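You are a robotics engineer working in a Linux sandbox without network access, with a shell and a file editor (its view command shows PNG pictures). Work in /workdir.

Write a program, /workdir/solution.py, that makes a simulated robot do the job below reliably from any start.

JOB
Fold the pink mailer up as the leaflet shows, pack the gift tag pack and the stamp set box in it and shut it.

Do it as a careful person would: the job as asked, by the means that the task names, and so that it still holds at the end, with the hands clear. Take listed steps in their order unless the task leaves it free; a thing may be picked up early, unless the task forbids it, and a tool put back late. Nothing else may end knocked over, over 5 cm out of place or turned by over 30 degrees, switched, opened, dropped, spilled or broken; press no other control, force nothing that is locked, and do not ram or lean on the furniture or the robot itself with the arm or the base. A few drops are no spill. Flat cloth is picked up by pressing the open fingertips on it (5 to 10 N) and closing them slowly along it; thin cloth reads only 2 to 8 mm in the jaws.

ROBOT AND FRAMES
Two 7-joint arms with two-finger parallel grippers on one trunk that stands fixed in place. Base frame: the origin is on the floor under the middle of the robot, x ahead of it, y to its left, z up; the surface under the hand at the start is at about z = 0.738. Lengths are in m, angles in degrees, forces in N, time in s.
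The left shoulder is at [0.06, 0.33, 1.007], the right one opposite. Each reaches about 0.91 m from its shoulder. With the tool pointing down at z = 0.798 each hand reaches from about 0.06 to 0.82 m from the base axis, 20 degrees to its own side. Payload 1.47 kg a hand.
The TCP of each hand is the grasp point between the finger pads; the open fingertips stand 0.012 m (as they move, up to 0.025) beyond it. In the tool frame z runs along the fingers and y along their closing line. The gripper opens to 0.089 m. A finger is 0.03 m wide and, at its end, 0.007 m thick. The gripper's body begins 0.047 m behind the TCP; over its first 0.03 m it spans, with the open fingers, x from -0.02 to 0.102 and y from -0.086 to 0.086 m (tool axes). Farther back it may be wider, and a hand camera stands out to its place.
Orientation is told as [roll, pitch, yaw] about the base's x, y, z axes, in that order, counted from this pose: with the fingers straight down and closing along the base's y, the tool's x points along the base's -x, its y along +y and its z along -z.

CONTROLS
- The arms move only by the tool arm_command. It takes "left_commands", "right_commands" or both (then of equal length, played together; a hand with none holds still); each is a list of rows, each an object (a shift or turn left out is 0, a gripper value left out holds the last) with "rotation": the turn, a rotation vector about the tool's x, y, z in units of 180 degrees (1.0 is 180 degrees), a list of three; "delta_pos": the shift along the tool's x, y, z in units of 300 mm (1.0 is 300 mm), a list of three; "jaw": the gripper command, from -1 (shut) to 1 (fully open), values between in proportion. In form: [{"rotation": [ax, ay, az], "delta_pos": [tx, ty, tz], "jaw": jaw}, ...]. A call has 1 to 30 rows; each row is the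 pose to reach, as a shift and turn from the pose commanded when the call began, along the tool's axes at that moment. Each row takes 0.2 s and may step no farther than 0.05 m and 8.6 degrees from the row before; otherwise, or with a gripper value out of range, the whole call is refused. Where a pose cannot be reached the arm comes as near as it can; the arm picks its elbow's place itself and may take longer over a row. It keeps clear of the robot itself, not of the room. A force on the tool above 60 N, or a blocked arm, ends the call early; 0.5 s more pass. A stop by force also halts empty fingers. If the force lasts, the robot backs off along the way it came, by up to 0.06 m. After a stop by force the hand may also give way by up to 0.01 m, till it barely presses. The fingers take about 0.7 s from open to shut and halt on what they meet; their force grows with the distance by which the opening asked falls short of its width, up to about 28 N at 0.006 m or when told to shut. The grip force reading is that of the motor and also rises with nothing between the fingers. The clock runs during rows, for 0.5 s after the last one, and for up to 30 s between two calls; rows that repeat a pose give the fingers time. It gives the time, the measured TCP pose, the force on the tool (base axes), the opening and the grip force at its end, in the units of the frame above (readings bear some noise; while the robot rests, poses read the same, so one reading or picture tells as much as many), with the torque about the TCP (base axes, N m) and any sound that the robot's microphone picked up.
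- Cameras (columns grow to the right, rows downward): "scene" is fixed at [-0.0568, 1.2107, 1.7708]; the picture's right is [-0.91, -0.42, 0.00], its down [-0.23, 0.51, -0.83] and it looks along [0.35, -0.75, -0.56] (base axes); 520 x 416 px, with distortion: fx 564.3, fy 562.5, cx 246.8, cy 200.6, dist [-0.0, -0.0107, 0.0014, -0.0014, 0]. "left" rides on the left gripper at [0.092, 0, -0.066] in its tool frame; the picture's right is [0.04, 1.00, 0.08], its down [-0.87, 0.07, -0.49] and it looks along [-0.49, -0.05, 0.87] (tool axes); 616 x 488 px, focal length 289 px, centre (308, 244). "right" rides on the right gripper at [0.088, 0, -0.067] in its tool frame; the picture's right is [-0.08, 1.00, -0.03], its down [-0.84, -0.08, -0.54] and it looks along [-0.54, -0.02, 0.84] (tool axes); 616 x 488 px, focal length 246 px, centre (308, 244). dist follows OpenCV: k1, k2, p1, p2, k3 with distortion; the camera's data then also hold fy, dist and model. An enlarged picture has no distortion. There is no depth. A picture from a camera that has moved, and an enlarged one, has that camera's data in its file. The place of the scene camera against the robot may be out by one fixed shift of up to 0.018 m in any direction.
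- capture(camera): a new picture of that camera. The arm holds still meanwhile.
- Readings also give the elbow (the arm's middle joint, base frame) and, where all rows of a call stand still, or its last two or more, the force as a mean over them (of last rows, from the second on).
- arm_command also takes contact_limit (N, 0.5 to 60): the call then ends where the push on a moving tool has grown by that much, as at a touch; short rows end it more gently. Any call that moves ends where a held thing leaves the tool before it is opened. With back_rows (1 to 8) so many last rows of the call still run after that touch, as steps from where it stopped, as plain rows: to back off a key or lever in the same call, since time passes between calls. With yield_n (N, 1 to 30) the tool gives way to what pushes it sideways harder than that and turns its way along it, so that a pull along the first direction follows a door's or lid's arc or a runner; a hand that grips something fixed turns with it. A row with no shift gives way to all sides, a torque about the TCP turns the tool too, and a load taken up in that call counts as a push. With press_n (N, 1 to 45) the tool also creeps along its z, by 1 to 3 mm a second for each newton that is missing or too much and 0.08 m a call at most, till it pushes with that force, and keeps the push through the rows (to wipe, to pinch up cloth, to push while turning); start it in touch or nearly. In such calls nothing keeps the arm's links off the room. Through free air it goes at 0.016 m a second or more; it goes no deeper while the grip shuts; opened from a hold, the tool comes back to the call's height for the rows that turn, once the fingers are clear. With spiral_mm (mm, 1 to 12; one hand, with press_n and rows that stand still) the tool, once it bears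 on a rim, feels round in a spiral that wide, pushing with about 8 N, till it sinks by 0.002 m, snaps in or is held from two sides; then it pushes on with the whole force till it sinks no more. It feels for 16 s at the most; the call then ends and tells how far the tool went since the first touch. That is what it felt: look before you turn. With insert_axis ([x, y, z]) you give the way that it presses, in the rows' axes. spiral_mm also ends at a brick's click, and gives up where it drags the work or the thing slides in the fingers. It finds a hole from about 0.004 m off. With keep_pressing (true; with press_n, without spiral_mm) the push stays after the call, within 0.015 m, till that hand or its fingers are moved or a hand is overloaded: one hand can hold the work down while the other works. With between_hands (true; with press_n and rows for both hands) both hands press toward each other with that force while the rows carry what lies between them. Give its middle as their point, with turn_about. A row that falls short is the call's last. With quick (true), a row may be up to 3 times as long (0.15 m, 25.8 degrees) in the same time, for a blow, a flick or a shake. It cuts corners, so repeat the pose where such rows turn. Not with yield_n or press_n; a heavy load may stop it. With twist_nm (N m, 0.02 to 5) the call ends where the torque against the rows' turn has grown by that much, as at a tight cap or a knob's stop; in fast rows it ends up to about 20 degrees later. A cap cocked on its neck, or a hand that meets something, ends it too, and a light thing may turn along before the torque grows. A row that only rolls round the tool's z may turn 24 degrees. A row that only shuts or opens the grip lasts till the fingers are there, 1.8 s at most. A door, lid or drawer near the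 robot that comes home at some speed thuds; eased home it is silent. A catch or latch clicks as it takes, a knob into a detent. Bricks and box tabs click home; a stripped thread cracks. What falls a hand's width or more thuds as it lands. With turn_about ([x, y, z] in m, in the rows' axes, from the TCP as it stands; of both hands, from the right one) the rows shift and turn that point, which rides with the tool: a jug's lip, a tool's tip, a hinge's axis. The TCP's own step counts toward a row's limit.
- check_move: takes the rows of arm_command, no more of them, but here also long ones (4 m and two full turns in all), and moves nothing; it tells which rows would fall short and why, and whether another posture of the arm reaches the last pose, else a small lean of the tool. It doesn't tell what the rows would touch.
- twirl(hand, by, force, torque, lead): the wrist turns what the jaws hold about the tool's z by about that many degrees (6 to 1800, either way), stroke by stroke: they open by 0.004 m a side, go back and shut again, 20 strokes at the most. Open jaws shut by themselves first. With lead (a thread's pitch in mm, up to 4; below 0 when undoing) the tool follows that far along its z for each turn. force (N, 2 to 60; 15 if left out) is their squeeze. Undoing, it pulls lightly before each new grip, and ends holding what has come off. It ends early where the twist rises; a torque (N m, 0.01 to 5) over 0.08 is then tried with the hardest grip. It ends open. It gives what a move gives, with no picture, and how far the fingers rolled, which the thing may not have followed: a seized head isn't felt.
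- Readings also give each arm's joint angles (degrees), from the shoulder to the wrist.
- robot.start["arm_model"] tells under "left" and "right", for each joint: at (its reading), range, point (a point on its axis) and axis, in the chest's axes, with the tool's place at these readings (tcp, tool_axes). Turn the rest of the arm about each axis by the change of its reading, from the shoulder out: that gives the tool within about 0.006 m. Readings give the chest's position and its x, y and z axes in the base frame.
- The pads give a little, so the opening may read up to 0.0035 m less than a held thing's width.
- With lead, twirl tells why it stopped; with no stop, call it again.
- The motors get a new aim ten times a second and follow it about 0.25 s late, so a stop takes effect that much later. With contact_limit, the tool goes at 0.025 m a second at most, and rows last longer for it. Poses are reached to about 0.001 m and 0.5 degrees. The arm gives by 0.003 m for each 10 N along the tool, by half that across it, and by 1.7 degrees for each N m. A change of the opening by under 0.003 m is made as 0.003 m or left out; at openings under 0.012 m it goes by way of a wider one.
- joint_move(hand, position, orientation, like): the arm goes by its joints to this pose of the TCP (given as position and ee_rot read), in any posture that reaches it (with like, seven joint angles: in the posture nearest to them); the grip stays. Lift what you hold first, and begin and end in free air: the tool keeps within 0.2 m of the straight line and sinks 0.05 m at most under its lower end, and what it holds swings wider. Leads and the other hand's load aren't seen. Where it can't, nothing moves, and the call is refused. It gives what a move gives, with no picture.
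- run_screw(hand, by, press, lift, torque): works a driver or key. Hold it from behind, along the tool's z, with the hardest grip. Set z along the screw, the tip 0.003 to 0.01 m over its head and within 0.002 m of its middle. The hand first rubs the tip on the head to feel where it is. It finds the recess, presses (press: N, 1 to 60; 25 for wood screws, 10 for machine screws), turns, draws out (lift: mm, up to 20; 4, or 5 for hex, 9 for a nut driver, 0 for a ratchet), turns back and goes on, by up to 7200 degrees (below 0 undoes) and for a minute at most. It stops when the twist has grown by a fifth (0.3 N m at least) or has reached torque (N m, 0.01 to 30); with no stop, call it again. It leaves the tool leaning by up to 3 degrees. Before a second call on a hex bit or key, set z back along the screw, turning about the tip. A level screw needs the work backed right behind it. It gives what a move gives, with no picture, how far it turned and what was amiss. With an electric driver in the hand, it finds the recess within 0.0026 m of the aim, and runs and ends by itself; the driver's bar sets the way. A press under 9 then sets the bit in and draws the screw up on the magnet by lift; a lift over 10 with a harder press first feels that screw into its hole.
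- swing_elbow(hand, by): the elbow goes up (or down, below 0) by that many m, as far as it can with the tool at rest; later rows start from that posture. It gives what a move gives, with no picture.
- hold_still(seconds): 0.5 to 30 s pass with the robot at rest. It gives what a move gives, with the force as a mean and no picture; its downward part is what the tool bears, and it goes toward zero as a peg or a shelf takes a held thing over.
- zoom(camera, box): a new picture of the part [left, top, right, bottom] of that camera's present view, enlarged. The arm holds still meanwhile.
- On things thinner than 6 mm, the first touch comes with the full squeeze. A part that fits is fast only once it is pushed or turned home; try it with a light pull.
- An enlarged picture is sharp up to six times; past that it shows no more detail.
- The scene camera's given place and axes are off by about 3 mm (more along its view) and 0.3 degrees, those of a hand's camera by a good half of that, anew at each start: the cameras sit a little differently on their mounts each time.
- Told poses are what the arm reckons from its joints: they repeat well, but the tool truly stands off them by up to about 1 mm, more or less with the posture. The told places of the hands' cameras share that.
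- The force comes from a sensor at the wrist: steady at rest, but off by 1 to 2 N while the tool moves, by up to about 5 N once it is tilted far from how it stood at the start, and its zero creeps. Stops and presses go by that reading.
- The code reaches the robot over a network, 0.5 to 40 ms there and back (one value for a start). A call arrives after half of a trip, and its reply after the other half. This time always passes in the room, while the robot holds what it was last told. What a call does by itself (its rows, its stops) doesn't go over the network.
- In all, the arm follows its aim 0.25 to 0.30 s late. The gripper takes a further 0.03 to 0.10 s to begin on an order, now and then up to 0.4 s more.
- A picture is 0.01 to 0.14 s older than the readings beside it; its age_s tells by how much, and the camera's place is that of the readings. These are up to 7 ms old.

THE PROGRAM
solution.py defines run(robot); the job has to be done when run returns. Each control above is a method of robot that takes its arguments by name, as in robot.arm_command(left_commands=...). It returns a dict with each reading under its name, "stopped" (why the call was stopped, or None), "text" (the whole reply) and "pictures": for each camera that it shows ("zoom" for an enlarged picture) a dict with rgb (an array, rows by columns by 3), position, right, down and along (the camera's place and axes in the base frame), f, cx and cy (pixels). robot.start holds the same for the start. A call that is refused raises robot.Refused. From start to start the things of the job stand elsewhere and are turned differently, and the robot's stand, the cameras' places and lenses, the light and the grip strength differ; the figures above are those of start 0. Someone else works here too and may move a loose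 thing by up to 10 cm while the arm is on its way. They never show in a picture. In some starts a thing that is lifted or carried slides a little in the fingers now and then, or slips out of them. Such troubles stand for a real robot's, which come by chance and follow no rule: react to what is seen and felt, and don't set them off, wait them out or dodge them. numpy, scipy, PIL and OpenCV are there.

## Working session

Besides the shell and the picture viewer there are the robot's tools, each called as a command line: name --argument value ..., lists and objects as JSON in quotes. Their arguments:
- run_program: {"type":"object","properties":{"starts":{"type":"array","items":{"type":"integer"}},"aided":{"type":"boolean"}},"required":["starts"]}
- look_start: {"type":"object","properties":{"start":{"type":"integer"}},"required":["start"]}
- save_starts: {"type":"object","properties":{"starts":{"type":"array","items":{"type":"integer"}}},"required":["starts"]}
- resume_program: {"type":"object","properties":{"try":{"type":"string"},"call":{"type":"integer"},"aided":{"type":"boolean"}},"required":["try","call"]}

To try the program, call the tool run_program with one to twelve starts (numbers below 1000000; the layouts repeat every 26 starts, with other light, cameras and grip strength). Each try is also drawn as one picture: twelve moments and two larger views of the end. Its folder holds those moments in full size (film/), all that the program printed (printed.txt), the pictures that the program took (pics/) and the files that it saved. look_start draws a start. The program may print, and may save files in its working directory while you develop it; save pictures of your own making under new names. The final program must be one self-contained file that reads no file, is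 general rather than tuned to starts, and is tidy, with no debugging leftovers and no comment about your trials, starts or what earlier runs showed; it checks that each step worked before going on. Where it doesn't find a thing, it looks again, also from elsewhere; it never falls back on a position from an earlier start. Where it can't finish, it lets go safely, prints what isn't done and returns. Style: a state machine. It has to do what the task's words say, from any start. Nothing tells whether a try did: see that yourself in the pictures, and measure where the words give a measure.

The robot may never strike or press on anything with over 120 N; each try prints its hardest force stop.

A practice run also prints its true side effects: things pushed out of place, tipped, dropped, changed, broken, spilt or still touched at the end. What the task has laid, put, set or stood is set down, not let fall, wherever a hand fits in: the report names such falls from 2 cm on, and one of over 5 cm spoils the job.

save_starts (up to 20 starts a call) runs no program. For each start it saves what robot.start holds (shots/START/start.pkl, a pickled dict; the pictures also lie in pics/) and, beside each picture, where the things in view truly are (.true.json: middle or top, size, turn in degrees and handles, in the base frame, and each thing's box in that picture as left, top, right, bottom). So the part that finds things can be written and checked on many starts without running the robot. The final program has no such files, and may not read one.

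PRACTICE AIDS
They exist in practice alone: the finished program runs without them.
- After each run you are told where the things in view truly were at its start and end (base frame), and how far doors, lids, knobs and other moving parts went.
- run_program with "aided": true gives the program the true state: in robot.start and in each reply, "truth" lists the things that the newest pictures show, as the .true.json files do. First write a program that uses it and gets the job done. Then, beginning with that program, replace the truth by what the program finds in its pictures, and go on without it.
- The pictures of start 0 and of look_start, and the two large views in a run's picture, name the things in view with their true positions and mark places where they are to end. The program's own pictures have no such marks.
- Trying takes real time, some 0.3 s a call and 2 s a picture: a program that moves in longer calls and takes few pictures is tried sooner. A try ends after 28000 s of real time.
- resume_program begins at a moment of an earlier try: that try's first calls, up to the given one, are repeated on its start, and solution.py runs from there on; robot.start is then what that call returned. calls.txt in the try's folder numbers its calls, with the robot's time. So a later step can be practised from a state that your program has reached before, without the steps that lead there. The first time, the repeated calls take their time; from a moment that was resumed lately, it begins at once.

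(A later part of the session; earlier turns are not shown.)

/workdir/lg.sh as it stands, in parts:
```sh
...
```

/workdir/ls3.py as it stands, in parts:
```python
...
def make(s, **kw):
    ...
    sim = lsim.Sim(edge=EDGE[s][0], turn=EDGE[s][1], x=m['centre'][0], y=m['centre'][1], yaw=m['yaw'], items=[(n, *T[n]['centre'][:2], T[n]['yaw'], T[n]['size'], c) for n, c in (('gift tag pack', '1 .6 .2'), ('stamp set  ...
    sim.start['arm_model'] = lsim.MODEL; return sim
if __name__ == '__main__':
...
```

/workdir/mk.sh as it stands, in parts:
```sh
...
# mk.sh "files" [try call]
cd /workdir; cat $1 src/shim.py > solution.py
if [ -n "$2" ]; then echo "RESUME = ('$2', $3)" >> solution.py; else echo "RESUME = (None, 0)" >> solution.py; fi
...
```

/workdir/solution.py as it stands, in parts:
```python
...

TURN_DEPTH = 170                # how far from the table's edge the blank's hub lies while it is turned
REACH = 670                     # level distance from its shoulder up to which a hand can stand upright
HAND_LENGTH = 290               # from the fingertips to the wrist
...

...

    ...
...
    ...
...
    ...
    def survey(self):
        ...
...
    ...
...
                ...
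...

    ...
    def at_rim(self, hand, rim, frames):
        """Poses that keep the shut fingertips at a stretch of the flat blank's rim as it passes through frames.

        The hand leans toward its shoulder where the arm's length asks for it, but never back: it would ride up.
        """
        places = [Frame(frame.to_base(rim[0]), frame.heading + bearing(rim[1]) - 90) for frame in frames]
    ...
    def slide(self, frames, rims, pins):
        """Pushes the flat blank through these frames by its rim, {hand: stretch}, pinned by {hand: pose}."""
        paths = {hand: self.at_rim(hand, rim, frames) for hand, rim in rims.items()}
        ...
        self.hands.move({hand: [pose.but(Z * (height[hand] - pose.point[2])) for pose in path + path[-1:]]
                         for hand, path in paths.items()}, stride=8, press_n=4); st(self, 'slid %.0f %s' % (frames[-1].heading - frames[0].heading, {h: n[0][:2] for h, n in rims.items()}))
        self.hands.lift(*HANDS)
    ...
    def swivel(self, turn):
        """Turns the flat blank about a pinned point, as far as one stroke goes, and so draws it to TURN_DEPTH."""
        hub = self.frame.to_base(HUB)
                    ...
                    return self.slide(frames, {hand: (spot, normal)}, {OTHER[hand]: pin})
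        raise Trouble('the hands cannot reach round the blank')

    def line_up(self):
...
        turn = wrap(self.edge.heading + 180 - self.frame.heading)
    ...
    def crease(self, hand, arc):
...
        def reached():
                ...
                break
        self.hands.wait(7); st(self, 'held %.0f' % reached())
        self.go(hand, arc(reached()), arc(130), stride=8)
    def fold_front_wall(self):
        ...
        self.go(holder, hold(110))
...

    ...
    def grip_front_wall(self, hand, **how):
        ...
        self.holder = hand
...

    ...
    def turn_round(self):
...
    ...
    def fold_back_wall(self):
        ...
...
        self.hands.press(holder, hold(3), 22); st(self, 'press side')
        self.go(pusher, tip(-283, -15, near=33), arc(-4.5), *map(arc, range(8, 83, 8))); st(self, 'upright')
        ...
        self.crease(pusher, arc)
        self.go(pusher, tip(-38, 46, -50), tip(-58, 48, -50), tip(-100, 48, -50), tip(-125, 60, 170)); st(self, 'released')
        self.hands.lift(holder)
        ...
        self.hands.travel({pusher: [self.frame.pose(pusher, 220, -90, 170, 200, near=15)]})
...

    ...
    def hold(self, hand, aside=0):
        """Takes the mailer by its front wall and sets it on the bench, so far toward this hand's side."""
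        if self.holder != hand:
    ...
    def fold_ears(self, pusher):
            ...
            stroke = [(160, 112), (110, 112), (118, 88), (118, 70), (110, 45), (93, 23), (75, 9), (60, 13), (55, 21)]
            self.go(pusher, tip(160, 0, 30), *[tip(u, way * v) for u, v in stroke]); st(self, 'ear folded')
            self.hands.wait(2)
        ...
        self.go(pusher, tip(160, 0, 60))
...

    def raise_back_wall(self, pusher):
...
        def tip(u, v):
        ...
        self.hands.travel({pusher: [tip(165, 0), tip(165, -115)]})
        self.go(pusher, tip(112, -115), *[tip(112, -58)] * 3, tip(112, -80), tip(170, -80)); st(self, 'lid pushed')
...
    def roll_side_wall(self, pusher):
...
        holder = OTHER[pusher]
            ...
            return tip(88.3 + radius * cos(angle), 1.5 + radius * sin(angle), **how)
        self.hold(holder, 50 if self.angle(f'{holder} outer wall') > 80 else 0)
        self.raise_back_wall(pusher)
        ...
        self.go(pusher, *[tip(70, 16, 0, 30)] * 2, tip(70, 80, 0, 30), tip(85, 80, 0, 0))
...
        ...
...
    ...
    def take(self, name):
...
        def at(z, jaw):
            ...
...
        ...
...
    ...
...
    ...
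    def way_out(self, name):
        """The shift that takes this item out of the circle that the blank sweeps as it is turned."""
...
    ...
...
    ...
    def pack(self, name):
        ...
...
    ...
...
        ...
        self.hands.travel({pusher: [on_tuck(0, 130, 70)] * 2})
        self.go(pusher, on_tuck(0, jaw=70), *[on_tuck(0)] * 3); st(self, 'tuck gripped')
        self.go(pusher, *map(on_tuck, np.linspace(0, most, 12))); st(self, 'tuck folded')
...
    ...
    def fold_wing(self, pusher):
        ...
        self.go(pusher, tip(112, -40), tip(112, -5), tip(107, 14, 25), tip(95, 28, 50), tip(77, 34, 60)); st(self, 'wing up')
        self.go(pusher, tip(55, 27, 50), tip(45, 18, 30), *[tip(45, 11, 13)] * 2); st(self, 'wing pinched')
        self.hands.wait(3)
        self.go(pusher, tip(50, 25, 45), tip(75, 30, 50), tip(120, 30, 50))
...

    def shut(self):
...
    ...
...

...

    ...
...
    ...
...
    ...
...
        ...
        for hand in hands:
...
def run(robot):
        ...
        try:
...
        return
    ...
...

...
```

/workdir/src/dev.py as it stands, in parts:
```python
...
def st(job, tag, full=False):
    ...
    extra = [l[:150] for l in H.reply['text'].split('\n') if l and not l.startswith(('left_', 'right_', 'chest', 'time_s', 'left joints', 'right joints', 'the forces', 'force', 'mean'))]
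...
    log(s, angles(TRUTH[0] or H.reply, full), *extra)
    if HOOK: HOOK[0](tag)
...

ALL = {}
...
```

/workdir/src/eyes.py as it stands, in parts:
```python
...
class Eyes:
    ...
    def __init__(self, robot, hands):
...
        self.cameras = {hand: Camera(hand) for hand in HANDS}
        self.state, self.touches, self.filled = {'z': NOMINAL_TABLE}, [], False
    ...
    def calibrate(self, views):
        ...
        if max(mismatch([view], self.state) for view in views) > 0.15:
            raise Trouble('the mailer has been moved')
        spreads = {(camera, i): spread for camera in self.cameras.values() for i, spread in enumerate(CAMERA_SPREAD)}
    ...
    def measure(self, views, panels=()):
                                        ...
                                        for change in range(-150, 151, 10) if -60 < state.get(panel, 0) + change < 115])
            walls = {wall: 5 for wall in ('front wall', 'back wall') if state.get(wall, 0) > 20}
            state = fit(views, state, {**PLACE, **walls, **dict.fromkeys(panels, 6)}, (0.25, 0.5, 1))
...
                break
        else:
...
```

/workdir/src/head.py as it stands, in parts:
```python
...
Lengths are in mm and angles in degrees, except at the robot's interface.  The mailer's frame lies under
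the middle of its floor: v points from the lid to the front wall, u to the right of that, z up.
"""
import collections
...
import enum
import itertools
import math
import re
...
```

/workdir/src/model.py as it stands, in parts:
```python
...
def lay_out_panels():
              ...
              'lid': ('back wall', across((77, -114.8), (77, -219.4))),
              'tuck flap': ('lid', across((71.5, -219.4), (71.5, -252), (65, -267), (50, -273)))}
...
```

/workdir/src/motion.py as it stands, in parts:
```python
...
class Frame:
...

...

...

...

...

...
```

View /workdir/pics/m.png

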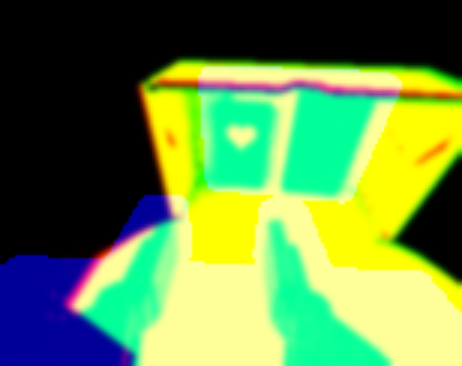

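```bash
cd /workdir && cp src/job.py src/job_038.py && cat > src/job.py <<'E'
# ---------------------------------------------------------------- working on the mailer

TURN_DEPTH = 170                # how far from the table's edge the blank's hub lies while it is turned
REACH = 670                     # level distance from its shoulder up to which a hand can stand upright
HAND_LENGTH = 290               # from the fingertips to the wrist
VANTAGES = ((200, 500, 360), (320, 480, 340), (130, 560, 340), (260, 400, 380))


def about_hub(hub, heading):
    return Frame(Frame(hub, heading).to_base(-HUB), heading)


class Worker:
    """The robot at the table.  edge lies on the table's near edge; bench is where the mailer is worked on."""

    def __init__(self, robot):
        self.hands = Hands(robot)
        self.eyes = Eyes(robot, self.hands)
        self.shoulder = {hand: np.array(robot.start['arm_model'][hand]['point'][1][:2]) * 1000 for hand in HANDS}
        self.vantages = itertools.cycle(VANTAGES)
        self.edge = self.bench = self.holder = self.load = None
        self.items, self.packed = {}, {}

    @property
    def frame(self):
        return frame_of(self.eyes.state)

    def angle(self, panel):
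        return self.eyes.state.get(panel, 0)

    def overhang(self, v):
        return -self.edge.from_base(self.frame.to_base([0, v, 0]))[1]

    def distance(self, hand, point):
        return np.linalg.norm(point[:2] - self.shoulder[hand])

    def nearer_first(self, point):
        return sorted(HANDS, key=lambda hand: self.distance(hand, point))

    def go(self, hand, *poses, **options):
        return self.hands.move({hand: list(poses)}, **options)

    # looking

    def from_above(self, vantage):
        room = Frame([0, 0, self.eyes.state['z']], 0)
        self.hands.travel({hand: [room.pose(hand, *vantage, 180, near=17)] * 3 for hand in HANDS})
        return self.eyes.views(HANDS)

    def lookout(self, hand):
        u = self.bench.from_base(self.frame.origin)[0] * SIDE[hand]
        folded_up = self.angle(f'{hand} outer wall') / 90
        return self.bench.pose(hand, u + 150, 15, 200 + 30 * folded_up, 270, out=20 + 13 * folded_up)

    def from_the_sides(self):
        free = [hand for hand in HANDS if hand != self.holder]
        self.hands.travel({hand: [self.lookout(hand)] * 3 for hand in free})
        return self.eyes.views(free)

    def watch(self, angles=()):
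        """Measures the mailer's place, and the angles of the panels that are expected at these."""
        self.eyes.expect(angles=angles)
        self.eyes.measure(self.from_the_sides(), list(angles)); seen(self, angles)

    def confirm(self, *hands):
        """A last look before a hand meets the mailer."""
        moved = self.eyes.measure(self.eyes.views(hands)); seen(self)
        if moved > 8:
            raise Trouble('the mailer has been moved')

    def survey(self):
        views = self.from_above(next(self.vantages))
        self.eyes.find_flat(views)
        self.edge = find_edge(views, self.frame.to_base(HUB))
        if not self.edge:
            raise Trouble("the table's edge is not to be seen")
        depth = np.clip(500 + self.edge.from_base([0, 0, 0])[1], 110, 190)
        self.bench = Frame(self.edge.to_base([0, depth, 0]), self.edge.heading)
        self.eyes.calibrate(views + self.from_the_sides()); log('edge', self.edge.origin, self.edge.heading); seen(self)
        self.items = {name: find_item(views, name, self.frame.origin[2]) for name in ITEMS}

    def locate(self, name):
        """The item as it was last seen.  Where it has been lost, it is searched for."""
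        for vantage in VANTAGES:
            self.items[name] = self.items[name] or find_item(self.from_above(vantage), name, self.frame.origin[2])
            if self.items[name]:
                return self.items[name]
        raise Trouble(f'the {name} is not to be seen')

    # moving the flat blank

    def in_reach(self, hand, pose):
        return 260 < self.distance(hand, pose.point - pose.axes[:, 2] * HAND_LENGTH) < REACH + 20

    def at_rim(self, hand, rim, frames):
        """Poses that keep the shut fingertips at a stretch of the flat blank's rim as it passes through frames.

        The hand leans toward its shoulder where the arm's length asks for it, but never back: it would ride up.
        """
        places = [Frame(frame.to_base(rim[0]), frame.heading + bearing(rim[1]) - 90) for frame in frames]
        halves, poses = round((150 + SIDE[hand] * places[len(places) // 2].heading) / 180), []
        for place in places:
            distance = self.distance(hand, place.origin)
            lean = np.interp(distance, [REACH, REACH + 90], [0, 18])
            out, back, _ = place.from_base([*self.shoulder[hand], 0]) * lean / distance
            poses.append(place.pose(hand, 0, 0, 0, 180 * halves, out=out * SIDE[hand], near=max(-back, 3),
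                                    spot=(15.5 * (-1) ** halves, 0, 0)))
        return poses

    def slide(self, frames, rims, pins):
        """Pushes the flat blank through these frames by its rim, {hand: stretch}, pinned by {hand: pose}."""
        paths = {hand: self.at_rim(hand, rim, frames) for hand, rim in rims.items()}
        beside = {hand: paths[hand][0].but(self.frame.axes @ rims[hand][1] * 8 + Z * 7) for hand in rims}
        self.hands.travel({hand: [pose.but(Z * 100)] * 3 for hand, pose in {**beside, **pins}.items()})
        self.confirm(*HANDS)
        for hand, pose in pins.items():
            self.hands.press(hand, pose, 7)
        self.hands.move({hand: [pose] for hand, pose in beside.items()})
        self.hands.move({hand: [pose] * 10 for hand, pose in beside.items()}, press_n=4)
        height = {hand: self.hands.pose[hand].point[2] - 0.8 for hand in rims}
        self.eyes.touched(min(height.values())); log('touched', *['%.1f' % h for h in height.values()])
        self.edge.origin[2] = self.bench.origin[2] = self.frame.origin[2]
        self.hands.move({hand: [pose.but(Z * (height[hand] - pose.point[2])) for pose in path + path[-1:]]
                         for hand, path in paths.items()}, stride=8, press_n=4); st(self, 'slid %.0f %s' % (frames[-1].heading - frames[0].heading, {h: n[0][:2] for h, n in rims.items()}))
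        self.hands.lift(*HANDS)
        self.eyes.expect(frames[-1])
        self.watch()

    def swivel(self, turn):
        """Turns the flat blank about a pinned point, as far as one stroke goes, and so draws it to TURN_DEPTH."""
        hub = self.frame.to_base(HUB)
        shift = (self.edge.to_base([0, TURN_DEPTH, 0]) - hub) * [1, 1, 0]
        most = 50 if abs(shift @ self.edge.axes[:, 1]) > 25 else 110
        for angle, share in itertools.product(np.arange(min(abs(turn) + 3, most), 8, -8) * np.sign(turn), (1, 0.4)):
            arm = shift / 2 + np.cross(Z, shift) / 2 / math.tan(math.radians(angle / 2))
            pole = hub + arm * share * CORE / max(np.linalg.norm(arm), CORE)
            frames = [Frame(pole + rotation(Z * part) @ (self.frame.origin - pole), self.frame.heading + part)
                      for part in np.linspace(0, angle, 12)]
            for (spot, normal), hand in itertools.product(RIMS, HANDS):
                track = np.array([frame.to_base(spot + 5 * normal) for frame in frames])
                lever = np.cross(self.frame.axes @ normal, track[0] - pole)[2] * np.sign(turn)
                if (lever > 120 and ((track - pole) @ self.edge.axes[:, 0] * SIDE[hand]).min() > 10
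                        and self.edge.from_base(track)[:, 1].min() > 15
                        and all(self.in_reach(hand, pose) for pose in self.at_rim(hand, (spot, normal), frames))):
                    pin = Frame(pole, self.edge.heading).pose(OTHER[hand], 0, 0, BOARD, 270, out=25, spot=(15, 0, 0))
                    return self.slide(frames, {hand: (spot, normal)}, {OTHER[hand]: pin})
        raise Trouble('the hands cannot reach round the blank')

    def line_up(self):
        """One stroke toward having the front wall hang over the table's edge."""
        turn = wrap(self.edge.heading + 180 - self.frame.heading)
        if abs(turn) > 15:
            return self.swivel(turn)
        start = self.frame.to_base(HUB)
        end = self.edge.to_base([self.edge.from_base(start)[0], 129, 0])
        way = np.sign((start - end) @ self.frame.axes[:, 1])
        frames = [about_hub(start + (end - start) * share, self.frame.heading + turn * share) for share in np.linspace(0, 1, 5)]
        return self.slide(frames, {hand: (np.array([-SIDE[hand] * 175, way * 50, 0]), way * Y) for hand in HANDS}, {})

    # the front and back walls

    def pusher_and_holder(self):
        return sorted(HANDS, key=lambda hand: abs(self.distance(hand, self.edge.to_base([0, 100, 0])) - 510))

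    def crease(self, hand, arc):
        """Holds a wall so far over that it springs back to upright."""
        def reached():
            tcp, axes = self.hands.measured(hand)
            return 180 - math.degrees(math.asin(min((self.frame.from_base(tcp + axes @ [15, 0, 24])[2] - 2.8) / 50, 1)))
        for depth in (2, 4, 5, 6, 7, 8, 9, 10):
            self.go(hand, arc(min(reached() + 5, 150)).but(-Z * depth))
            if reached() > 149 or np.linalg.norm(self.hands.force(hand)) > 32:
                break
        self.hands.wait(7); st(self, 'held %.0f' % reached())
        self.go(hand, arc(reached()), arc(130), stride=8)

    def fold_front_wall(self):
        pusher, holder = self.pusher_and_holder()

        def tip(v, z, near=33):
            return self.frame.turned(180).pose(pusher, 25, v, z, 180, near=near, spot=(15, 0, 0))

        def arc(angle):
            radius = np.interp(angle, [30, 60], [52, 50])
            return tip(-54 - radius * cos(angle), 1.5 + radius * sin(angle), np.interp(angle, [30, 80, 125], [33, 45, 26]))

        def hold(z):
            return self.frame.turned(180).pose(holder, 22, 42, z, 180, near=-14, jaw=65, spot=(14, 0, 0))
        self.hands.travel({pusher: [tip(-128, 170), tip(-128, 70)], holder: [self.hands.pose[holder], *[hold(40)] * 3]})
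        self.confirm(*HANDS)
        self.hands.press(holder, hold(3), 24); st(self, 'press')
        self.go(pusher, tip(-124, -14), *map(arc, range(-16, 135, 15)), stride=20); st(self, 'folded')
        self.eyes.expect(angles={'front wall': 88})
        self.crease(pusher, arc)
        self.go(pusher, arc(115), arc(95), arc(76), tip(-100, 90), tip(-100, 110).but(self.edge.axes[:, 0] * SIDE[pusher] * 90))
        self.hands.lift(holder)
        self.go(holder, hold(110))
        self.watch({'front wall': 88, 'left front ear': -20, 'right front ear': -20})

    def on_front_wall(self, hand, angle, jaw, height=28, out=20, frame=None):
        return (frame or self.frame).pose(hand, 33, 54 + height * cos(angle), 1.5 + height * sin(angle), 270,
                                          out=out, near=angle - 90, jaw=jaw)

    def grip_front_wall(self, hand, **how):
        def at(jaw, height=28):
            return self.on_front_wall(hand, self.angle('front wall'), jaw, height, **how)
        self.hands.travel({hand: [at(40, 90)] * 3})
        self.confirm(*HANDS)
        self.holder = hand
        self.go(hand, at(40), at(0), at(0)); st(self, 'gripped %.1f' % self.hands.opening(hand))
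        if not 0.8 < self.hands.opening(hand) < 6:
            raise Trouble('the front wall is not between the fingers')

    def leave_front_wall(self, angle=87, out=20):
        hand, self.holder = self.holder, None
        if hand:
            self.go(hand, *[self.on_front_wall(hand, angle, jaw, height, out)
                            for jaw, height in ((0, 28), (40, 28), (40, 28), (40, 90))]); st(self, 'left')
            self.watch()

    def turn_round(self):
        """Drags the blank round by its front wall till the lid hangs over the table's edge."""
        hand, idle = self.nearer_first(self.edge.to_base([0, 290, 0]))
        heading = wrap(self.frame.heading - 90 * SIDE[hand]) + 90 * SIDE[hand]
        self.hands.travel({idle: [self.lookout(idle).but(self.bench.axes[:, 0] * SIDE[idle] * 130)]})
        self.grip_front_wall(hand, out=0, frame=Frame(self.frame.origin, heading))
        overhang = np.interp(-self.edge.from_base([0, 0, 0])[1], [330, 450], [32, 70])
        frames = [about_hub(self.edge.to_base([0, TURN_DEPTH, 0]), part) for part in np.linspace(heading, self.edge.heading, 24)]
        frames.append(about_hub(self.edge.to_base([0, 227 - overhang, 0]), self.edge.heading))
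        self.go(hand, *[self.on_front_wall(hand, 100, 0, out=0, frame=frame) for frame in frames], swing=8.5, holding=True); st(self, 'turned')
        self.eyes.expect(frames[-1])
        self.leave_front_wall(92, out=0)

    def fold_back_wall(self):
        pusher, holder = self.pusher_and_holder()

        def tip(v, z, u=-30, near=50):
            return self.frame.pose(pusher, u, v, z, 180, near=near, spot=(15, 0, 0))

        def arc(angle):
            radius = np.interp(angle, [20, 50, 82, 92, 105, 115, 125], [210, 195, 185, 150, 100, 70, 50])
            return tip(-54 - radius * cos(angle), 1.5 + radius * sin(angle),
                       np.interp(angle, [90, 115], [-30, -50]), np.interp(angle, [40, 85, 100, 130], [33, 50, 50, 26]))

        def hold(z, u=164):
            return self.frame.pose(holder, u, 8, z, 270, out=35, jaw=55, spot=(15, 0, 0))
        self.hands.travel({pusher: [tip(-240, 110, 60, 33), tip(-286, 60, near=33)], holder: [hold(130), *[hold(90)] * 3]})
        self.confirm(*HANDS)
        self.hands.press(holder, hold(3), 22); st(self, 'press side')
        self.go(pusher, tip(-283, -15, near=33), arc(-4.5), *map(arc, range(8, 83, 8))); st(self, 'upright')
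        self.go(pusher, *map(arc, (82, 92, 105, 115, 125, 130)), stride=20); st(self, 'folded')
        self.eyes.expect(angles={'back wall': 88})
        self.crease(pusher, arc)
        self.go(pusher, tip(-38, 46, -50), tip(-58, 48, -50), tip(-100, 48, -50), tip(-125, 60, 170)); st(self, 'released')
        self.hands.lift(holder)
        self.go(holder, hold(100, 185))
        self.hands.travel({pusher: [self.frame.pose(pusher, 220, -90, 170, 200, near=15)]})
        self.watch({'back wall': 88, 'left back ear': -20, 'right back ear': -20})

    # the ears and the side walls

    def hold(self, hand, aside=0):
        """Takes the mailer by its front wall and sets it on the bench, so far toward this hand's side."""
        if self.holder != hand:
            self.leave_front_wall()
            self.grip_front_wall(hand)
        self.eyes.expect(Frame(self.bench.to_base([SIDE[hand] * aside, 0, 0]), self.bench.heading), {'front wall': 88})
        self.hands.move({hand: [self.on_front_wall(hand, 88, 0)], OTHER[hand]: [self.lookout(OTHER[hand])] * 3}, holding=True); st(self, 'held')
        self.confirm(OTHER[hand])

    def fold_ears(self, pusher):
        def tip(u, v, z=24):
            return self.frame.pose(pusher, u, v, z, 180, out=np.interp(u, [110, 160], [55, 42]))
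        self.hold(OTHER[pusher])
        self.hands.travel({pusher: [tip(160, 0, 60)]})
        for way in (-1, 1):
            stroke = [(160, 112), (110, 112), (118, 88), (118, 70), (110, 45), (93, 23), (75, 9), (60, 13), (55, 21)]
            self.go(pusher, tip(160, 0, 30), *[tip(u, way * v) for u, v in stroke]); st(self, 'ear folded')
            self.hands.wait(2)
            self.go(pusher, tip(60, way * 13), tip(110, way * 13))
        self.go(pusher, tip(160, 0, 60))
        self.watch({f'{pusher} back ear': 85, f'{pusher} front ear': 85})

    def raise_back_wall(self, pusher):
        """Pushes the lid upright by its wing, so that the back ear fits under the side wall's top."""
        def tip(u, v):
            return self.frame.pose(pusher, u, v, 125, 180, out=55)
        self.hands.travel({pusher: [tip(165, 0), tip(165, -115)]})
        self.go(pusher, tip(112, -115), *[tip(112, -58)] * 3, tip(112, -80), tip(170, -80)); st(self, 'lid pushed')
        self.eyes.expect(angles={'back wall': 88})

    def roll_side_wall(self, pusher):
        """Rolls a side wall over the ears.  Returns whether its tabs clicked home and it bears a finger."""
        holder = OTHER[pusher]

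        def tip(u, z, out=45, jaw=0):
            return self.frame.pose(pusher, u, 4, z, 180, out=out, near=-5, jaw=jaw, spot=(0, 0, 1))

        def arc(angle, radius=106, **how):
            return tip(88.3 + radius * cos(angle), 1.5 + radius * sin(angle), **how)
        self.hold(holder, 50 if self.angle(f'{holder} outer wall') > 80 else 0)
        self.raise_back_wall(pusher)
        tipped = self.on_front_wall(holder, 88, 0).swung(self.frame.to_base([SIDE[holder] * 89, 0, 0]),
                                                         self.frame.axes[:, 1] * SIDE[holder] * 9)
        self.hands.move({holder: [tipped], pusher: [tip(234, 70, 36), tip(234, 9, 36)]}, holding=True); st(self, 'lifted')
        self.go(pusher, tip(196, 9), holding=True)
        self.hands.move({holder: [self.on_front_wall(holder, 89, 0)], pusher: [arc(12), arc(20)]}, holding=True); st(self, 'lowered')
        self.hands.heard = ''
        self.go(pusher, arc(32), arc(45), arc(60, 100), arc(75, 98, out=42, jaw=25), arc(88, 96, out=40, jaw=50),
                tip(74, 94, 36, 54), tip(60, 82, 30, 54), tip(52, 66, 24, 54)); st(self, 'level')
        self.go(pusher, tip(50, 53, 16, 50), tip(48, 40, 7, 46), tip(48, 27, -3, 45), tip(55.6, 20, -8, 40.4),
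                tip(63.4, 16, -8, 32.5), stride=8); st(self, 'down')
        self.go(pusher, *[tip(79.5, 18.2, -8, 16)] * 2, stride=2.5); st(self, 'g')
        self.go(pusher, tip(79.5, 14, -8, 16), *[tip(82, 13, -8, 12)] * 2); st(self, 'i')
        self.go(pusher, *[tip(70, 16, 0, 30)] * 2, tip(70, 80, 0, 30), tip(85, 80, 0, 0))
        self.hands.press(pusher, tip(85, 66, 0, 0), 15); st(self, 'pressed %.0f' % self.frame.from_base(self.hands.pose[pusher].point)[2])
        latched = 'click' in self.hands.heard and self.frame.from_base(self.hands.pose[pusher].point)[2] > 56
        self.hands.lift(pusher)
        self.go(pusher, tip(85, 90, 0, 0), tip(130, 120, 10, 0))
        panels = [f'{pusher} {part}' for part in ('outer wall', 'wall top', 'inner wall', 'front ear', 'back ear')]
        self.eyes.expect(angles=zip(panels, [90] * 5 if latched else (50, 48, 63)))
        return latched

    # the items

    def take(self, name):
        """Grips an item across its width.  Returns the hand and the item."""
        def at(z, jaw):
            return item.frame.pose(hand, 0, 0, z, 180, near=-5, jaw=item.width + jaw)
        item = self.locate(name)
        hand = 'right' if self.bench.from_base(item.frame.origin)[0] > 0 else 'left'
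        for _ in range(3):
            self.hands.travel({hand: [at(200, 26)]})
            self.hands.travel({hand: [at(70, 26)] * 4})
            aim, item = item, find_item(self.eyes.views([hand]), name, self.frame.origin[2])
            self.items[name] = item; seen_item(self, name, item)
            if not item:
                raise Trouble(f'the {name} is no longer where it was')
            item.frame = aim.frame.moved(item.frame.origin, wrap(item.frame.heading - aim.frame.heading, 180))
            if np.abs(item.corners() - aim.corners()).max() < 25:
                break
        self.go(hand, at(30, 26))
        if not self.go(hand, at(GRIP_HEIGHT + 3, 26), stride=5, contact_limit=8):
            raise Trouble(f'a finger met something beside the {name}')
        self.go(hand, *[at(GRIP_HEIGHT, -4)] * 3); st(self, 'gripped %.0f' % self.hands.reply[hand + '_finger_force'])
        if not -3 < self.hands.opening(hand) - item.width < 6:
            raise Trouble(f'the {name} is not between the fingers')
        self.load = hand, self.hands.pose[hand]
        return hand, item

    def set_down(self, hand, pose):
        """Lowers the item in this hand till it rests, which it should at this pose, and lets go of it."""
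        self.go(hand, pose.but(-Z * 4), stride=4, contact_limit=4.5, holding=True); st(self, 'down %.0f' % (self.hands.pose[hand].point[2] - pose.point[2]))
        here = self.hands.pose[hand].but(Z, jaw=pose.jaw + 9)
        if here.point[2] > pose.point[2] + ITEM_HEIGHT + 3:
            raise Trouble('the item met something on its way down')
        self.load = None
        self.go(hand, here, here, here, here.but(Z * 100))

    def way_out(self, name):
        """The shift that takes this item out of the circle that the blank sweeps as it is turned."""
        u, v, _ = self.edge.from_base(self.locate(name).corners()).T
        lack = np.sqrt(np.maximum((SWEEP + 8) ** 2 - (v - TURN_DEPTH) ** 2, 0)) - u * np.sign(u.sum())
        return self.edge.axes[:, 0] * np.sign(u.sum()) * max(lack.max(), 0)

    def clear(self, name):
        hand, item = self.take(name)
        held = self.hands.pose[hand]
        shift = self.way_out(name) + self.edge.axes[:, 0] * SIDE[hand] * 6
        self.go(hand, held.but(Z * 6), held.but(Z * 6 + shift), holding=True)
        self.set_down(hand, held.but(shift))
        self.items[name] = find_item(self.eyes.views([hand]), name, self.frame.origin[2])
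        self.watch()

    def look_inside(self, hand, name):
        """Notes the item as packed where it lies in the mailer, clear of where the wings and the tuck flap go."""
        item = self.items[name] = find_item(self.eyes.views([hand]), name, self.frame.origin[2] + BOARD); seen_item(self, name, item)
        if item and (np.abs(self.frame.from_base(item.corners())[:, :2] - [0, -4]) < [73, 54]).all():
            self.packed[name] = self.frame.from_base(item.frame.origin)[0]

    def pack(self, name):
        self.leave_front_wall()
        hand, item = self.take(name)
        held = self.hands.pose[hand]
        way = -1 if any(u * SIDE[hand] > 0 for u in self.packed.values()) else 1
        self.eyes.measure(self.eyes.views([OTHER[hand]]))
        self.eyes.filled = True

        def put(height, slid=0):
            return self.frame.pose(hand, way * (58 - item.width / 2), item.length / 2 - 48 - slid, GRIP_HEIGHT + height,
                                   180, out=-6 * way, near=-9, jaw=held.jaw)
        self.go(hand, held.but(Z * 80), put(82, -15), put(77), put(77), holding=True); st(self, 'above')
        carried = find_item(self.eyes.views([hand]), name, self.frame.origin[2] + 77); seen_item(self, name, carried)
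        slid = (carried.frame.origin - put(77).point) @ self.frame.axes[:, 1] + 3 if carried else 0; log('slid %.1f' % slid)
        slid -= np.clip(slid, -3, 3)
        self.confirm(OTHER[hand])
        self.go(hand, put(72, slid), holding=True)
        self.set_down(hand, put(BOARD, slid))
        self.go(hand, *[self.frame.pose(hand, 0, -8, 125, 180, near=-3, jaw=70)] * 3)
        self.look_inside(hand, name)
        self.watch()

    # the lid

    def fold_tuck(self, pusher, most=122):
        def on_tuck(angle, u=44, jaw=0):
            upright = self.frame.pose(pusher, u, -58, 178 + u * .36, 90, out=70, jaw=jaw)
            return upright.swung(self.frame.to_base([0, -58, 166.5]), self.frame.axes[:, 0] * -angle)
        self.hold(OTHER[pusher], 80)
        self.hands.travel({pusher: [on_tuck(0, 130, 70)] * 2})
        self.go(pusher, on_tuck(0, jaw=70), *[on_tuck(0)] * 3); st(self, 'tuck gripped')
        self.go(pusher, *map(on_tuck, np.linspace(0, most, 12))); st(self, 'tuck folded')
        rest = most * 0.54
        self.go(pusher, *map(on_tuck, np.linspace(most, rest, 5)), *[on_tuck(rest, jaw=40)] * 2, on_tuck(rest, 130, 40))
        self.watch({'tuck flap': 62})

    def fold_wing(self, pusher):
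        def tip(u, v, jaw=0):
            return self.frame.pose(pusher, u, v - 56, 118, 90, out=90, jaw=jaw, spot=(0, 0, -1))
        self.hold(OTHER[pusher], 80)
        self.hands.travel({pusher: [tip(165, 0), tip(150, -40)]})
        self.go(pusher, tip(112, -40), tip(112, -5), tip(107, 14, 25), tip(95, 28, 50), tip(77, 34, 60)); st(self, 'wing up')
        self.go(pusher, tip(55, 27, 50), tip(45, 18, 30), *[tip(45, 11, 13)] * 2); st(self, 'wing pinched')
        self.hands.wait(3)
        self.go(pusher, tip(50, 25, 45), tip(75, 30, 50), tip(120, 30, 50))
        self.watch({f'{pusher} lid wing': 92})

    def shut(self):
        """Closes the lid with the tuck flap caged between the fingers, against the other hand as a stop."""
        pusher, holder = self.nearer_first(self.bench.origin)
        self.hold(self.holder or pusher)
        self.leave_front_wall()

        def behind(u, v, z):
            place = Frame(self.frame.to_base([SIDE[holder] * u, v, 0]), self.frame.heading - SIDE[holder] * 24)
            return place.pose(holder, 0, 0, z, 180, out=55, spot=(15.5, 0, 0))

        def cage(lid, tuck, near=0, lift=0, jaw=None):
            v = 104.6 * sin(lid) + 30 * sin(lid + tuck) - 1.5 * cos(lid + tuck)
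            z = 104.6 * cos(lid) + 30 * cos(lid + tuck) + 1.5 * sin(lid + tuck)
            jaw = jaw or (v * cos(lid) - z * sin(lid) + 1.5) / cos(lid + near)
            return self.frame.pose(pusher, 0, v - 54, z + 62.3 + lift, 270, near=near, jaw=jaw, spot=(0, 0, 1))

        def top(v, z, jaw=75, near=-5):
            return self.frame.pose(pusher, 0, v, z, 270, near=near, jaw=jaw, spot=(0, 0, -1))
        self.hands.travel({holder: [behind(190, -20, 170), behind(170, -90, 120), *[behind(120, -90, 60)] * 2]})
        self.confirm(pusher)
        self.go(holder, behind(0, -80, 35), behind(0, -57, 35)); st(self, 'behind')
        self.hands.travel({pusher: [self.lookout(pusher).but(jaw=65), *[cage(0, 60, lift=45, jaw=65)] * 2]})
        self.go(pusher, cage(-2, 60, jaw=65), cage(3, 85, jaw=65), cage(10, 105, jaw=55), cage(12, 107), stride=15); st(self, 'caged')
        self.go(pusher, cage(20, 112), cage(32, 118), cage(45, 123, -5), stride=15); st(self, 'half')
        self.go(pusher, cage(58, 125, -10), stride=15); st(self, 'over')
        self.go(pusher, cage(69, 122, -12), stride=10); st(self, 'entered')
        self.go(pusher, top(-4, 76), stride=3); st(self, 'in')
        self.go(pusher, top(-3, 65), stride=10); st(self, 'down')
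        self.go(pusher, top(-2, 90), top(35, 90, 0, 0)); st(self, 'up')
        self.hands.press(pusher, top(35, 64, 0, 0), 10); st(self, 'pressed %.0f' % self.frame.from_base(self.hands.pose[pusher].point)[2])
        self.hands.lift(pusher)
        self.go(pusher, top(35, 130, 0, 0))
        self.go(holder, behind(0, -80, 35), behind(120, -90, 110))
        self.watch({'lid': 91, 'tuck flap': 90})

    # letting go

    def let_go(self):
        """Puts back what is carried, opens the fingers and draws both hands back and up."""
        if self.load and self.hands.opening(self.load[0]) > self.load[1].jaw + 1:
            hand, taken = self.load
            rise = max(self.hands.pose[hand].point[2] - taken.point[2], 0)
            self.go(hand, self.hands.pose[hand].but(Z * (80 - rise)), taken.but(Z * 80), taken.but(Z * 25))
            self.set_down(hand, taken)
        self.load = self.holder = None
        for hand in HANDS:
            self.hands.draw_back(hand, self.frame.origin[2] + 200)


E
cat > src/machine.py <<'E'
# ---------------------------------------------------------------- the state machine

class State(enum.Enum):
    """The job's steps in their order, and the state that follows a trouble."""
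    SURVEY = 'finding the mailer'
    LINE_UP = "laying it at the table's edge"
    FRONT_WALL = 'folding the front wall'
    BACK_WALL = 'folding the back wall'
    EARS = 'folding the ears in'
    SIDE_WALLS = 'rolling the side walls'
    PACK = 'packing the items'
    FLAPS = 'folding the tuck flap and the wings'
    SHUT = 'shutting the lid'
    DONE = 'done'
    RECOVER = 'letting go and looking again'


MOST_VISITS = 12


class Job(Worker):
    """Each state checks what was last seen, works on what is amiss, if anything, and names the next state."""

    def __init__(self, robot):
        super().__init__(robot)
        self.step, self.latched = State.SURVEY, set()

    def on_survey(self):
        self.survey()
        return State.LINE_UP

    def lined_up(self):
        return abs(wrap(self.edge.heading + 180 - self.frame.heading)) < 5 and 22 < self.overhang(114.4) < 38

    def cleared(self):
        """Moves one item that is in the blank's way.  Returns whether none was."""
        for name in ITEMS:
            if self.way_out(name).any():
                self.clear(name)
                return False
        return True

    def on_line_up(self):
        if self.lined_up():
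            return State.FRONT_WALL
        if self.cleared():
            self.line_up()
        return State.LINE_UP

    def on_front_wall(self):
        if self.angle('front wall') > 72:
            return State.BACK_WALL
        if not self.lined_up():
            return State.LINE_UP
        self.fold_front_wall()
        return State.FRONT_WALL

    def on_back_wall(self):
        if self.angle('back wall') > 78:
            return State.EARS
        if abs(wrap(self.edge.heading - self.frame.heading)) < 6 and 22 < self.overhang(-273) < 85:
            self.fold_back_wall()
        else:
            self.turn_round()
        return State.BACK_WALL

    def on_ears(self):
        for hand in self.nearer_first(self.bench.origin)[::-1]:
            if min(self.angle(f'{hand} front ear'), self.angle(f'{hand} back ear')) < 55:
                self.fold_ears(hand)
                return State.EARS
        return State.SIDE_WALLS

    def on_side_walls(self):
        for hand in self.nearer_first(self.bench.origin):
            if hand not in self.latched:
                if self.roll_side_wall(hand):
                    self.latched.add(hand)
                self.watch()
                return State.SIDE_WALLS
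        self.hold(self.holder or hand)
        return State.PACK

    def on_pack(self):
        for name in ITEMS:
            if name not in self.packed:
                self.pack(name)
                return State.PACK
        return State.FLAPS

    def on_flaps(self):
        hands = self.nearer_first(self.bench.origin)
        if self.angle('tuck flap') < 40:
            self.fold_tuck(hands[0])
            return State.FLAPS
        for hand in hands:
            if self.angle(f'{hand} lid wing') < 75:
                self.fold_wing(hand)
                return State.FLAPS
        return State.SHUT

    def on_shut(self):
        if self.angle('lid') > 85:
            return State.DONE
        self.shut()
        return State.SHUT

    def on_recover(self):
        self.let_go()
        if self.step is not State.SURVEY:
            self.items = dict.fromkeys(ITEMS)
            self.watch()
        return self.step


def run(robot):
    job, state, visits = Job(robot), State.SURVEY, collections.Counter()
    while state is not State.DONE and visits[state] < MOST_VISITS:
        visits[state] += 1
        if state is not State.RECOVER:
            job.step = state
        try:
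            state = getattr(job, f'on_{state.name.lower()}')(); guard(job, state, visits)
        except (Trouble, robot.Refused) as trouble:
            print(f'While {state.value}: {trouble}'); st(job, 'TROUBLE %s: %s' % (where(trouble), str(trouble)[:160]), True)
            state = State.RECOVER
    if state is State.DONE:
        print('The mailer is folded, packed and shut.'); log('DONE')
        return
    with contextlib.suppress(Trouble, robot.Refused):
        job.let_go()
    steps = list(State)
    print('Not done:', ', '.join(step.value for step in steps[steps.index(job.step):steps.index(State.DONE)]))
E
python3 - <<'E'
p='src/head.py'; s=open(p).read()
s=s.replace("import itertools\n","import collections\nimport contextlib\nimport enum\nimport itertools\n"); open(p,'w').write(s)
p='src/motion.py'; s=open(p).read()
s=s.replace("""        return Frame(self.origin, wrap(self.heading + angle))
""","""        return Frame(self.origin, wrap(self.heading + angle))

    def moved(self, origin, turn):
        return Frame(origin, self.heading + turn)
""")
old=s[s.index("    def lift(self, *hands):"):]
s=s.replace(old,'''    def lift(self, *hands):
        """Takes pressing hands off the work."""
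        self.nudge({hand: self.pose[hand].but(Z * 22) for hand in hands})

    def nudge(self, goals):
        """A short move of hands that may be under load.  How far the arms had yielded shows only afterwards."""
        self.reply = self.robot.arm_command(**{f'{hand}_commands': [self.row(hand, goal)] * 3 for hand, goal in goals.items()})
        for hand, goal in goals.items():
            self.take_measured(hand, goal.yaw, goal.jaw)

    def draw_back(self, hand, height):
        """Opens the fingers a little, backs the hand off along them and raises it to this height."""
        self.take_measured(hand, self.pose[hand].yaw, self.opening(hand))
        for step in range(12):
            pose = self.pose[hand]
            if pose.point[2] > height - 10:
                break
            self.nudge({hand: pose.but(jaw=min(pose.jaw + 15, FULL_JAW)) if step == 0
                        else pose.but(-pose.axes[:, 2] * 30 if step < 5 else Z * 30)})


''')
open(p,'w').write(s)
s=open('src/dev.py').read()
s=s.replace("    log(s, angles(","    extra = [e for e in extra if 'as much as was asked' not in e]\n    log(s, angles(")
s+='''
ALL = {}
def seen(job, panels=()):
    S = job.eyes.state; m = ALL.get('pink mailer'); out = ''
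    if m and m['call'] > CALL[0] - 3:
        e = (np.array([S['x'], S['y'], S['z'] + 1.6]) - np.array(m['centre']) * 1000) @ job.frame.axes; dh = wrap(S['heading'] - m['yaw'] + 90)
        if abs(e).max() > 2.4 or abs(dh) > 1.4: out += ' ERR(%.0f %.0f %.0f) %.0f' % (*e, dh)
    for p in panels: out += ' %s=%.0f/%s' % (short(p), S[p], ('%.0f' % ALL[p]['now'] + '?' * (ALL[p]['call'] < CALL[0] - 2)) if p in ALL else '')
    if job.eyes.misfit > .08: out += ' mis%.2f' % job.eyes.misfit
    if out: log('  #%d see' % CALL[0] + out)
def seen_item(job, name, item):
    t = ALL.get(name); out = 'None' if item is None else '%s' % job.frame.from_base(item.frame.origin).round()
    if t and item: out += ' err%s %.0f t%d' % (((item.frame.origin + Z * 8.5 - np.array(t['centre']) * 1000) @ job.frame.axes).round(), wrap(item.frame.heading - t['yaw'], 90), t['tilt'])
    log('  #%d %s' % (CALL[0], name[:5]), out)
def where(e):
    import traceback; return '>'.join(f.name for f in traceback.extract_tb(e.__traceback__)[2:])
def guard(job, state, visits):
    limit = dict(SURVEY=3, LINE_UP=11, FRONT_WALL=3, BACK_WALL=4, EARS=4, SIDE_WALLS=3, PACK=5, FLAPS=5, SHUT=2, DONE=1, RECOVER=3)
    if visits[state] >= limit[state.name] + visits[State.RECOVER] or visits[State.RECOVER] >= 3: raise RuntimeError('guard ' + state.name)


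'''
open('src/dev.py','w').write(s)
s=open('src/shim.py').read()
s=s.replace("            if 'truth' in r: TRUTH[0] = r\n","            if 'truth' in r: TRUTH[0] = r; ALL.update({k: {**v, 'call': self._n} for k, v in truth(r).items()})\n"); open('src/shim.py','w').write(s)
s=open('src/eyes.py').read()
s=s.replace("            if mismatch(views, state) < 0.15:\n","            misfit = mismatch(views, state); self.misfit = misfit\n            if misfit < 0.2:\n").replace("        self.robot, self.hands = robot, hands\n","        self.robot, self.hands = robot, hands; self.misfit = 0\n")
open('src/eyes.py','w').write(s+'\n\n')
s=open('src/job.py').read().replace("VANTAGES = (","GRIP_HEIGHT = 8                 # of the fingertips over an item's bottom\nVANTAGES = (",1); open('src/job.py','w').write(s)
E
cat > b.sh <<'E'
#!/bin/bash
# b.sh [try call] : dev build of the whole program
cd /workdir; ./mk.sh "src/head.py src/dev.py src/motion.py src/model.py src/vision.py src/eyes.py src/job.py src/machine.py" $@
E
chmod +x b.sh; ./b.sh; python3 -m pyflakes solution.py 2>&1 | head; python3 - <<'E'
import sys; sys.path.insert(0,'/workdir')
from rec import load
L=load('038_start10')
for k in (82,108,127,166,225,251,230,24,145,9,197): r=L[k][1]; print(k, r['left_grip_width'], r['right_grip_width'], r['left_finger_force'], r['right_finger_force'])
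for k,(n,r) in enumerate(L):
    if isinstance(r,dict) and r.get('stopped'): print(k, r['stopped'][:200])
E
cat ls3.py
```

```text
python3.13: No module named pyflakes
82 0.0027 0.0649 24.9 0.0
108 0.0027 0.0548 24.9 0.0
127 0.0399 0.0027 0.0 25.1
166 0.0027 0.0399 25.0 0.0
225 0.0481 0.0027 0.0 24.8
251 0.0027 0.0399 24.9 0.1
230 0.0027 0.0027 24.7 25.3
24 0.0 0.0 22.4 22.9
145 0.0 0.0027 20.4 24.5
9 0.0437 0.0 10.9 22.4
197 0.0399 0.05 0.0 12.9
75 stopped in row 3 (right hand): the held thing left the tool; the commanded pose is now the measured one
101 stopped in row 3 (right hand): the held thing left the tool; the commanded pose is now the measured one
176 stopped in row 8 (right hand): the held thing left the tool; the commanded pose is now the measured one
202 stopped in row 5 (right hand): the force on the tool changed by as much as was asked; the commanded pose now lies on the row's line, as far along as the tool got
218 stopped in row 6 (left hand): the force on the tool changed by as much as was asked; the commanded pose now lies on the row's line, as far along as the tool got
from ls1 import *
import pickle, json, glob
EDGE = {6: (.300, 14.5), 10: (.441, 9), 1: (.322, -12), 7: (.338, 0), 5: (.39, -10), 11: (.37, -14)}
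def make(s, **kw):
    T = {t['name']: t for f in glob.glob(f'shots/{s}/pics/*.true.json') for t in json.load(open(f))['things']}; m = T['pink mailer']
    sim = lsim.Sim(edge=EDGE[s][0], turn=EDGE[s][1], x=m['centre'][0], y=m['centre'][1], yaw=m['yaw'], items=[(n, *T[n]['centre'][:2], T[n]['yaw'], T[n]['size'], c) for n, c in (('gift tag pack', '1 .6 .2'), ('stamp set box', '.1 .6 .6'))], **kw)
    sim.start['arm_model'] = lsim.MODEL; return sim
if __name__ == '__main__':
    G = load('head', 'dev', 'motion', 'model', 'vision', 'eyes', 'fake', 'job', __import__('os').environ.get('R', 'r4'))
    sim = make(int(sys.argv[1]), **eval('dict(%s)' % ''.join(sys.argv[2:]))); attach(G, sim)
    try: G['run'](sim)
    finally: pickle.dump((sim.o, sim.frames), open('/tmp/frames.pkl', 'wb'))
```

run_program --starts '[6]' --aided true

```text
start 6: the program ran to its end; ended at 72 s after 47 calls; force stops 0; side effects: none; picture: runs/040_start6/film.png
truly, at the start (base frame, m): pink mailer middle [0.48, 0.185, 0.739], turned -28.0 degrees; gift tag pack middle [0.38, 0.506, 0.746], turned 77.0 degrees; pink mailer inside top [0.482, 0.188, 0.741], turned -28.0 degrees; stamp set box middle [0.528, -0.073, 0.746], turned -127.0 degrees; pink mailer right front ear middle [0.537, 0.06, 0.739], turned to -0.0 degrees (shut 90.0, open 0.0); pink mailer left lid wing middle [0.472, 0.38, 0.739], turned to 0.0 degrees (shut 90.0, open 0.0); pink mailer left back ear middle [0.423, 0.309, 0.739], turned to 0.0 degrees (shut 90.0, open 0.0); pink mailer front wall middle [0.44, 0.111, 0.739], turned to 0.0 degrees (shut 90.0, open 0.0); pink mailer lid middle [0.559, 0.333, 0.739], turned to -0.0 degrees (shut 90.0, open 0.0); pink mailer back wall middle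 [0.52, 0.259, 0.739], turned to -0.0 degrees (shut 90.0, open 0.0); pink mailer left outer wall middle [0.375, 0.241, 0.739], turned to -0.0 degrees (shut 90.0, open 0.0); pink mailer left wall top middle [0.345, 0.257, 0.739], turned to 0.0 degrees (shut 90.0, open 0.0); pink mailer tuck flap middle [0.596, 0.402, 0.739], turned to -0.0 degrees (shut 90.0, open 0.0); pink mailer left inner wall middle [0.316, 0.273, 0.739], turned to 0.0 degrees (shut 90.0, open 0.0); pink mailer right outer wall middle [0.585, 0.129, 0.739], turned to -0.0 degrees (shut 90.0, open 0.0); pink mailer right wall top middle [0.615, 0.113, 0.739], turned to 0.0 degrees (shut 90.0, open 0.0)
truly, at the end (base frame, m): pink mailer middle [0.35, 0.179, 0.739], turned -74.0 degrees; gift tag pack middle [0.38, 0.506, 0.746], turned 77.0 degrees; pink mailer inside top [0.354, 0.18, 0.741], turned -74.0 degrees; stamp set box middle [0.528, -0.073, 0.746], turned -127.0 degrees; pink mailer left back ear middle [0.4, 0.306, 0.739], turned to 0.3 degrees (shut 90.0, open 0.0); pink mailer left lid wing middle [0.484, 0.321, 0.739], turned to 0.0 degrees (shut 90.0, open 0.0); pink mailer left wall top middle [0.308, 0.326, 0.739], turned to 0.0 degrees (shut 90.0, open 0.0); pink mailer left inner wall middle [0.299, 0.358, 0.739], turned to 0.0 degrees (shut 90.0, open 0.0); pink mailer left outer wall middle [0.317, 0.293, 0.739], turned to 0.0 degrees (shut 90.0, open 0.0); pink mailer left front ear middle [0.261, 0.266, 0.768], turned to -12.5 degrees (shut 90.0, open 0.0); pink mailer right inner wall middle [0.401, 0.0, 0.739], turned to 0.0 degrees (shut 90.0, open 0.0); pink mailer back wall middle [0.431, 0.202, 0.739], turned to -0.0 degrees (shut 90.0, open 0.0); pink mailer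 lid middle [0.511, 0.225, 0.739], turned to -0.0 degrees (shut 90.0, open 0.0); pink mailer right wall top middle [0.392, 0.032, 0.739], turned to -0.0 degrees (shut 90.0, open 0.0); pink mailer right back ear middle [0.46, 0.097, 0.739], turned to 0.0 degrees (shut 90.0, open 0.0); pink mailer right lid wing middle [0.539, 0.129, 0.739], turned to 0.0 degrees (shut 90.0, open 0.0)
truly, parts that move: pink mailer right front ear turns from 90 (shut) to 0 (open) degrees: -0 at the start, -27.7 to -0 on the way, -12.5 at the end; pink mailer left lid wing turns from 90 (shut) to 0 (open) degrees: 0 at the start, 0 to 0 on the way, 0 at the end; pink mailer left back ear turns from 90 (shut) to 0 (open) degrees: 0 at the start, 0 to 0.3 on the way, 0.3 at the end; pink mailer front wall turns from 90 (shut) to 0 (open) degrees: 0 at the start, 0 to 146.3 on the way, 86.2 at the end; pink mailer lid turns from 90 (shut) to 0 (open) degrees: -0 at the start, -0 to -0 on the way, -0 at the end; pink mailer back wall turns from 90 (shut) to 0 (open) degrees: -0 at the start, -0 to -0 on the way, -0 at the end; pink mailer left outer wall turns from 90 (shut) to 0 (open) degrees: -0 at the start, -0 to 0.6 on the way, 0 at the end; pink mailer left wall top turns from 90 (shut) to 0 (open) degrees: 0 at the start, 0 to 0 on the way, 0 at the end
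```

```bash
cd /workdir && ./lg.sh
```

```text
runs/040_start6 08:34
edge [269.4 157.8 741.4] 15.5
touched 741.9
#15 26s slid -49 {'right': [-182. ,  -49.5])} L:F(0 -1 8)e(0 -1 0) R:F(3 1 5) M(390 192 739) -168
  #19 see ERR(0 -1 5) 0
  #22 see ERR(-1 0 5) 0
touched 737.7 737.7
#25 38s slid 4 {'left': [175., -50.]), 'right': [-175.,  -50.])} L:F(0 2 4) R:F(1 3 4) M(351 180 739) -164
  #29 see ERR(0 0 2) 0
  #32 see ERR(-1 1 2) 0
#34 47s press L:F(-3 -4 26) M(348 179 739) -165
#35 51s folded L:F(-2 4 22)e(0 5 0) R:F(0 -3 2)e(-1 -2 0) M(353 179 739) -164 fw=126
#39 61s held 152 L:F(-3 4 23)e(0 5 0) R:F(2 -4 9)e(-1 1 4) M(353 179 739) -164 fw=146 lfe=-28 rfe=-28
  #46 see ERR(-1 -1 2) 0 fw=86/86? lfe=-13/-12 rfe=-12/-12
EXC TypeError("Job.on_front_wall() got an unexpected keyword argument 'out'") ['run:1348', 'run:1306', 'on_back_wall:1247', 'turn_round:933', 'grip_front_wall:914', 'at:913']
real time 84
```

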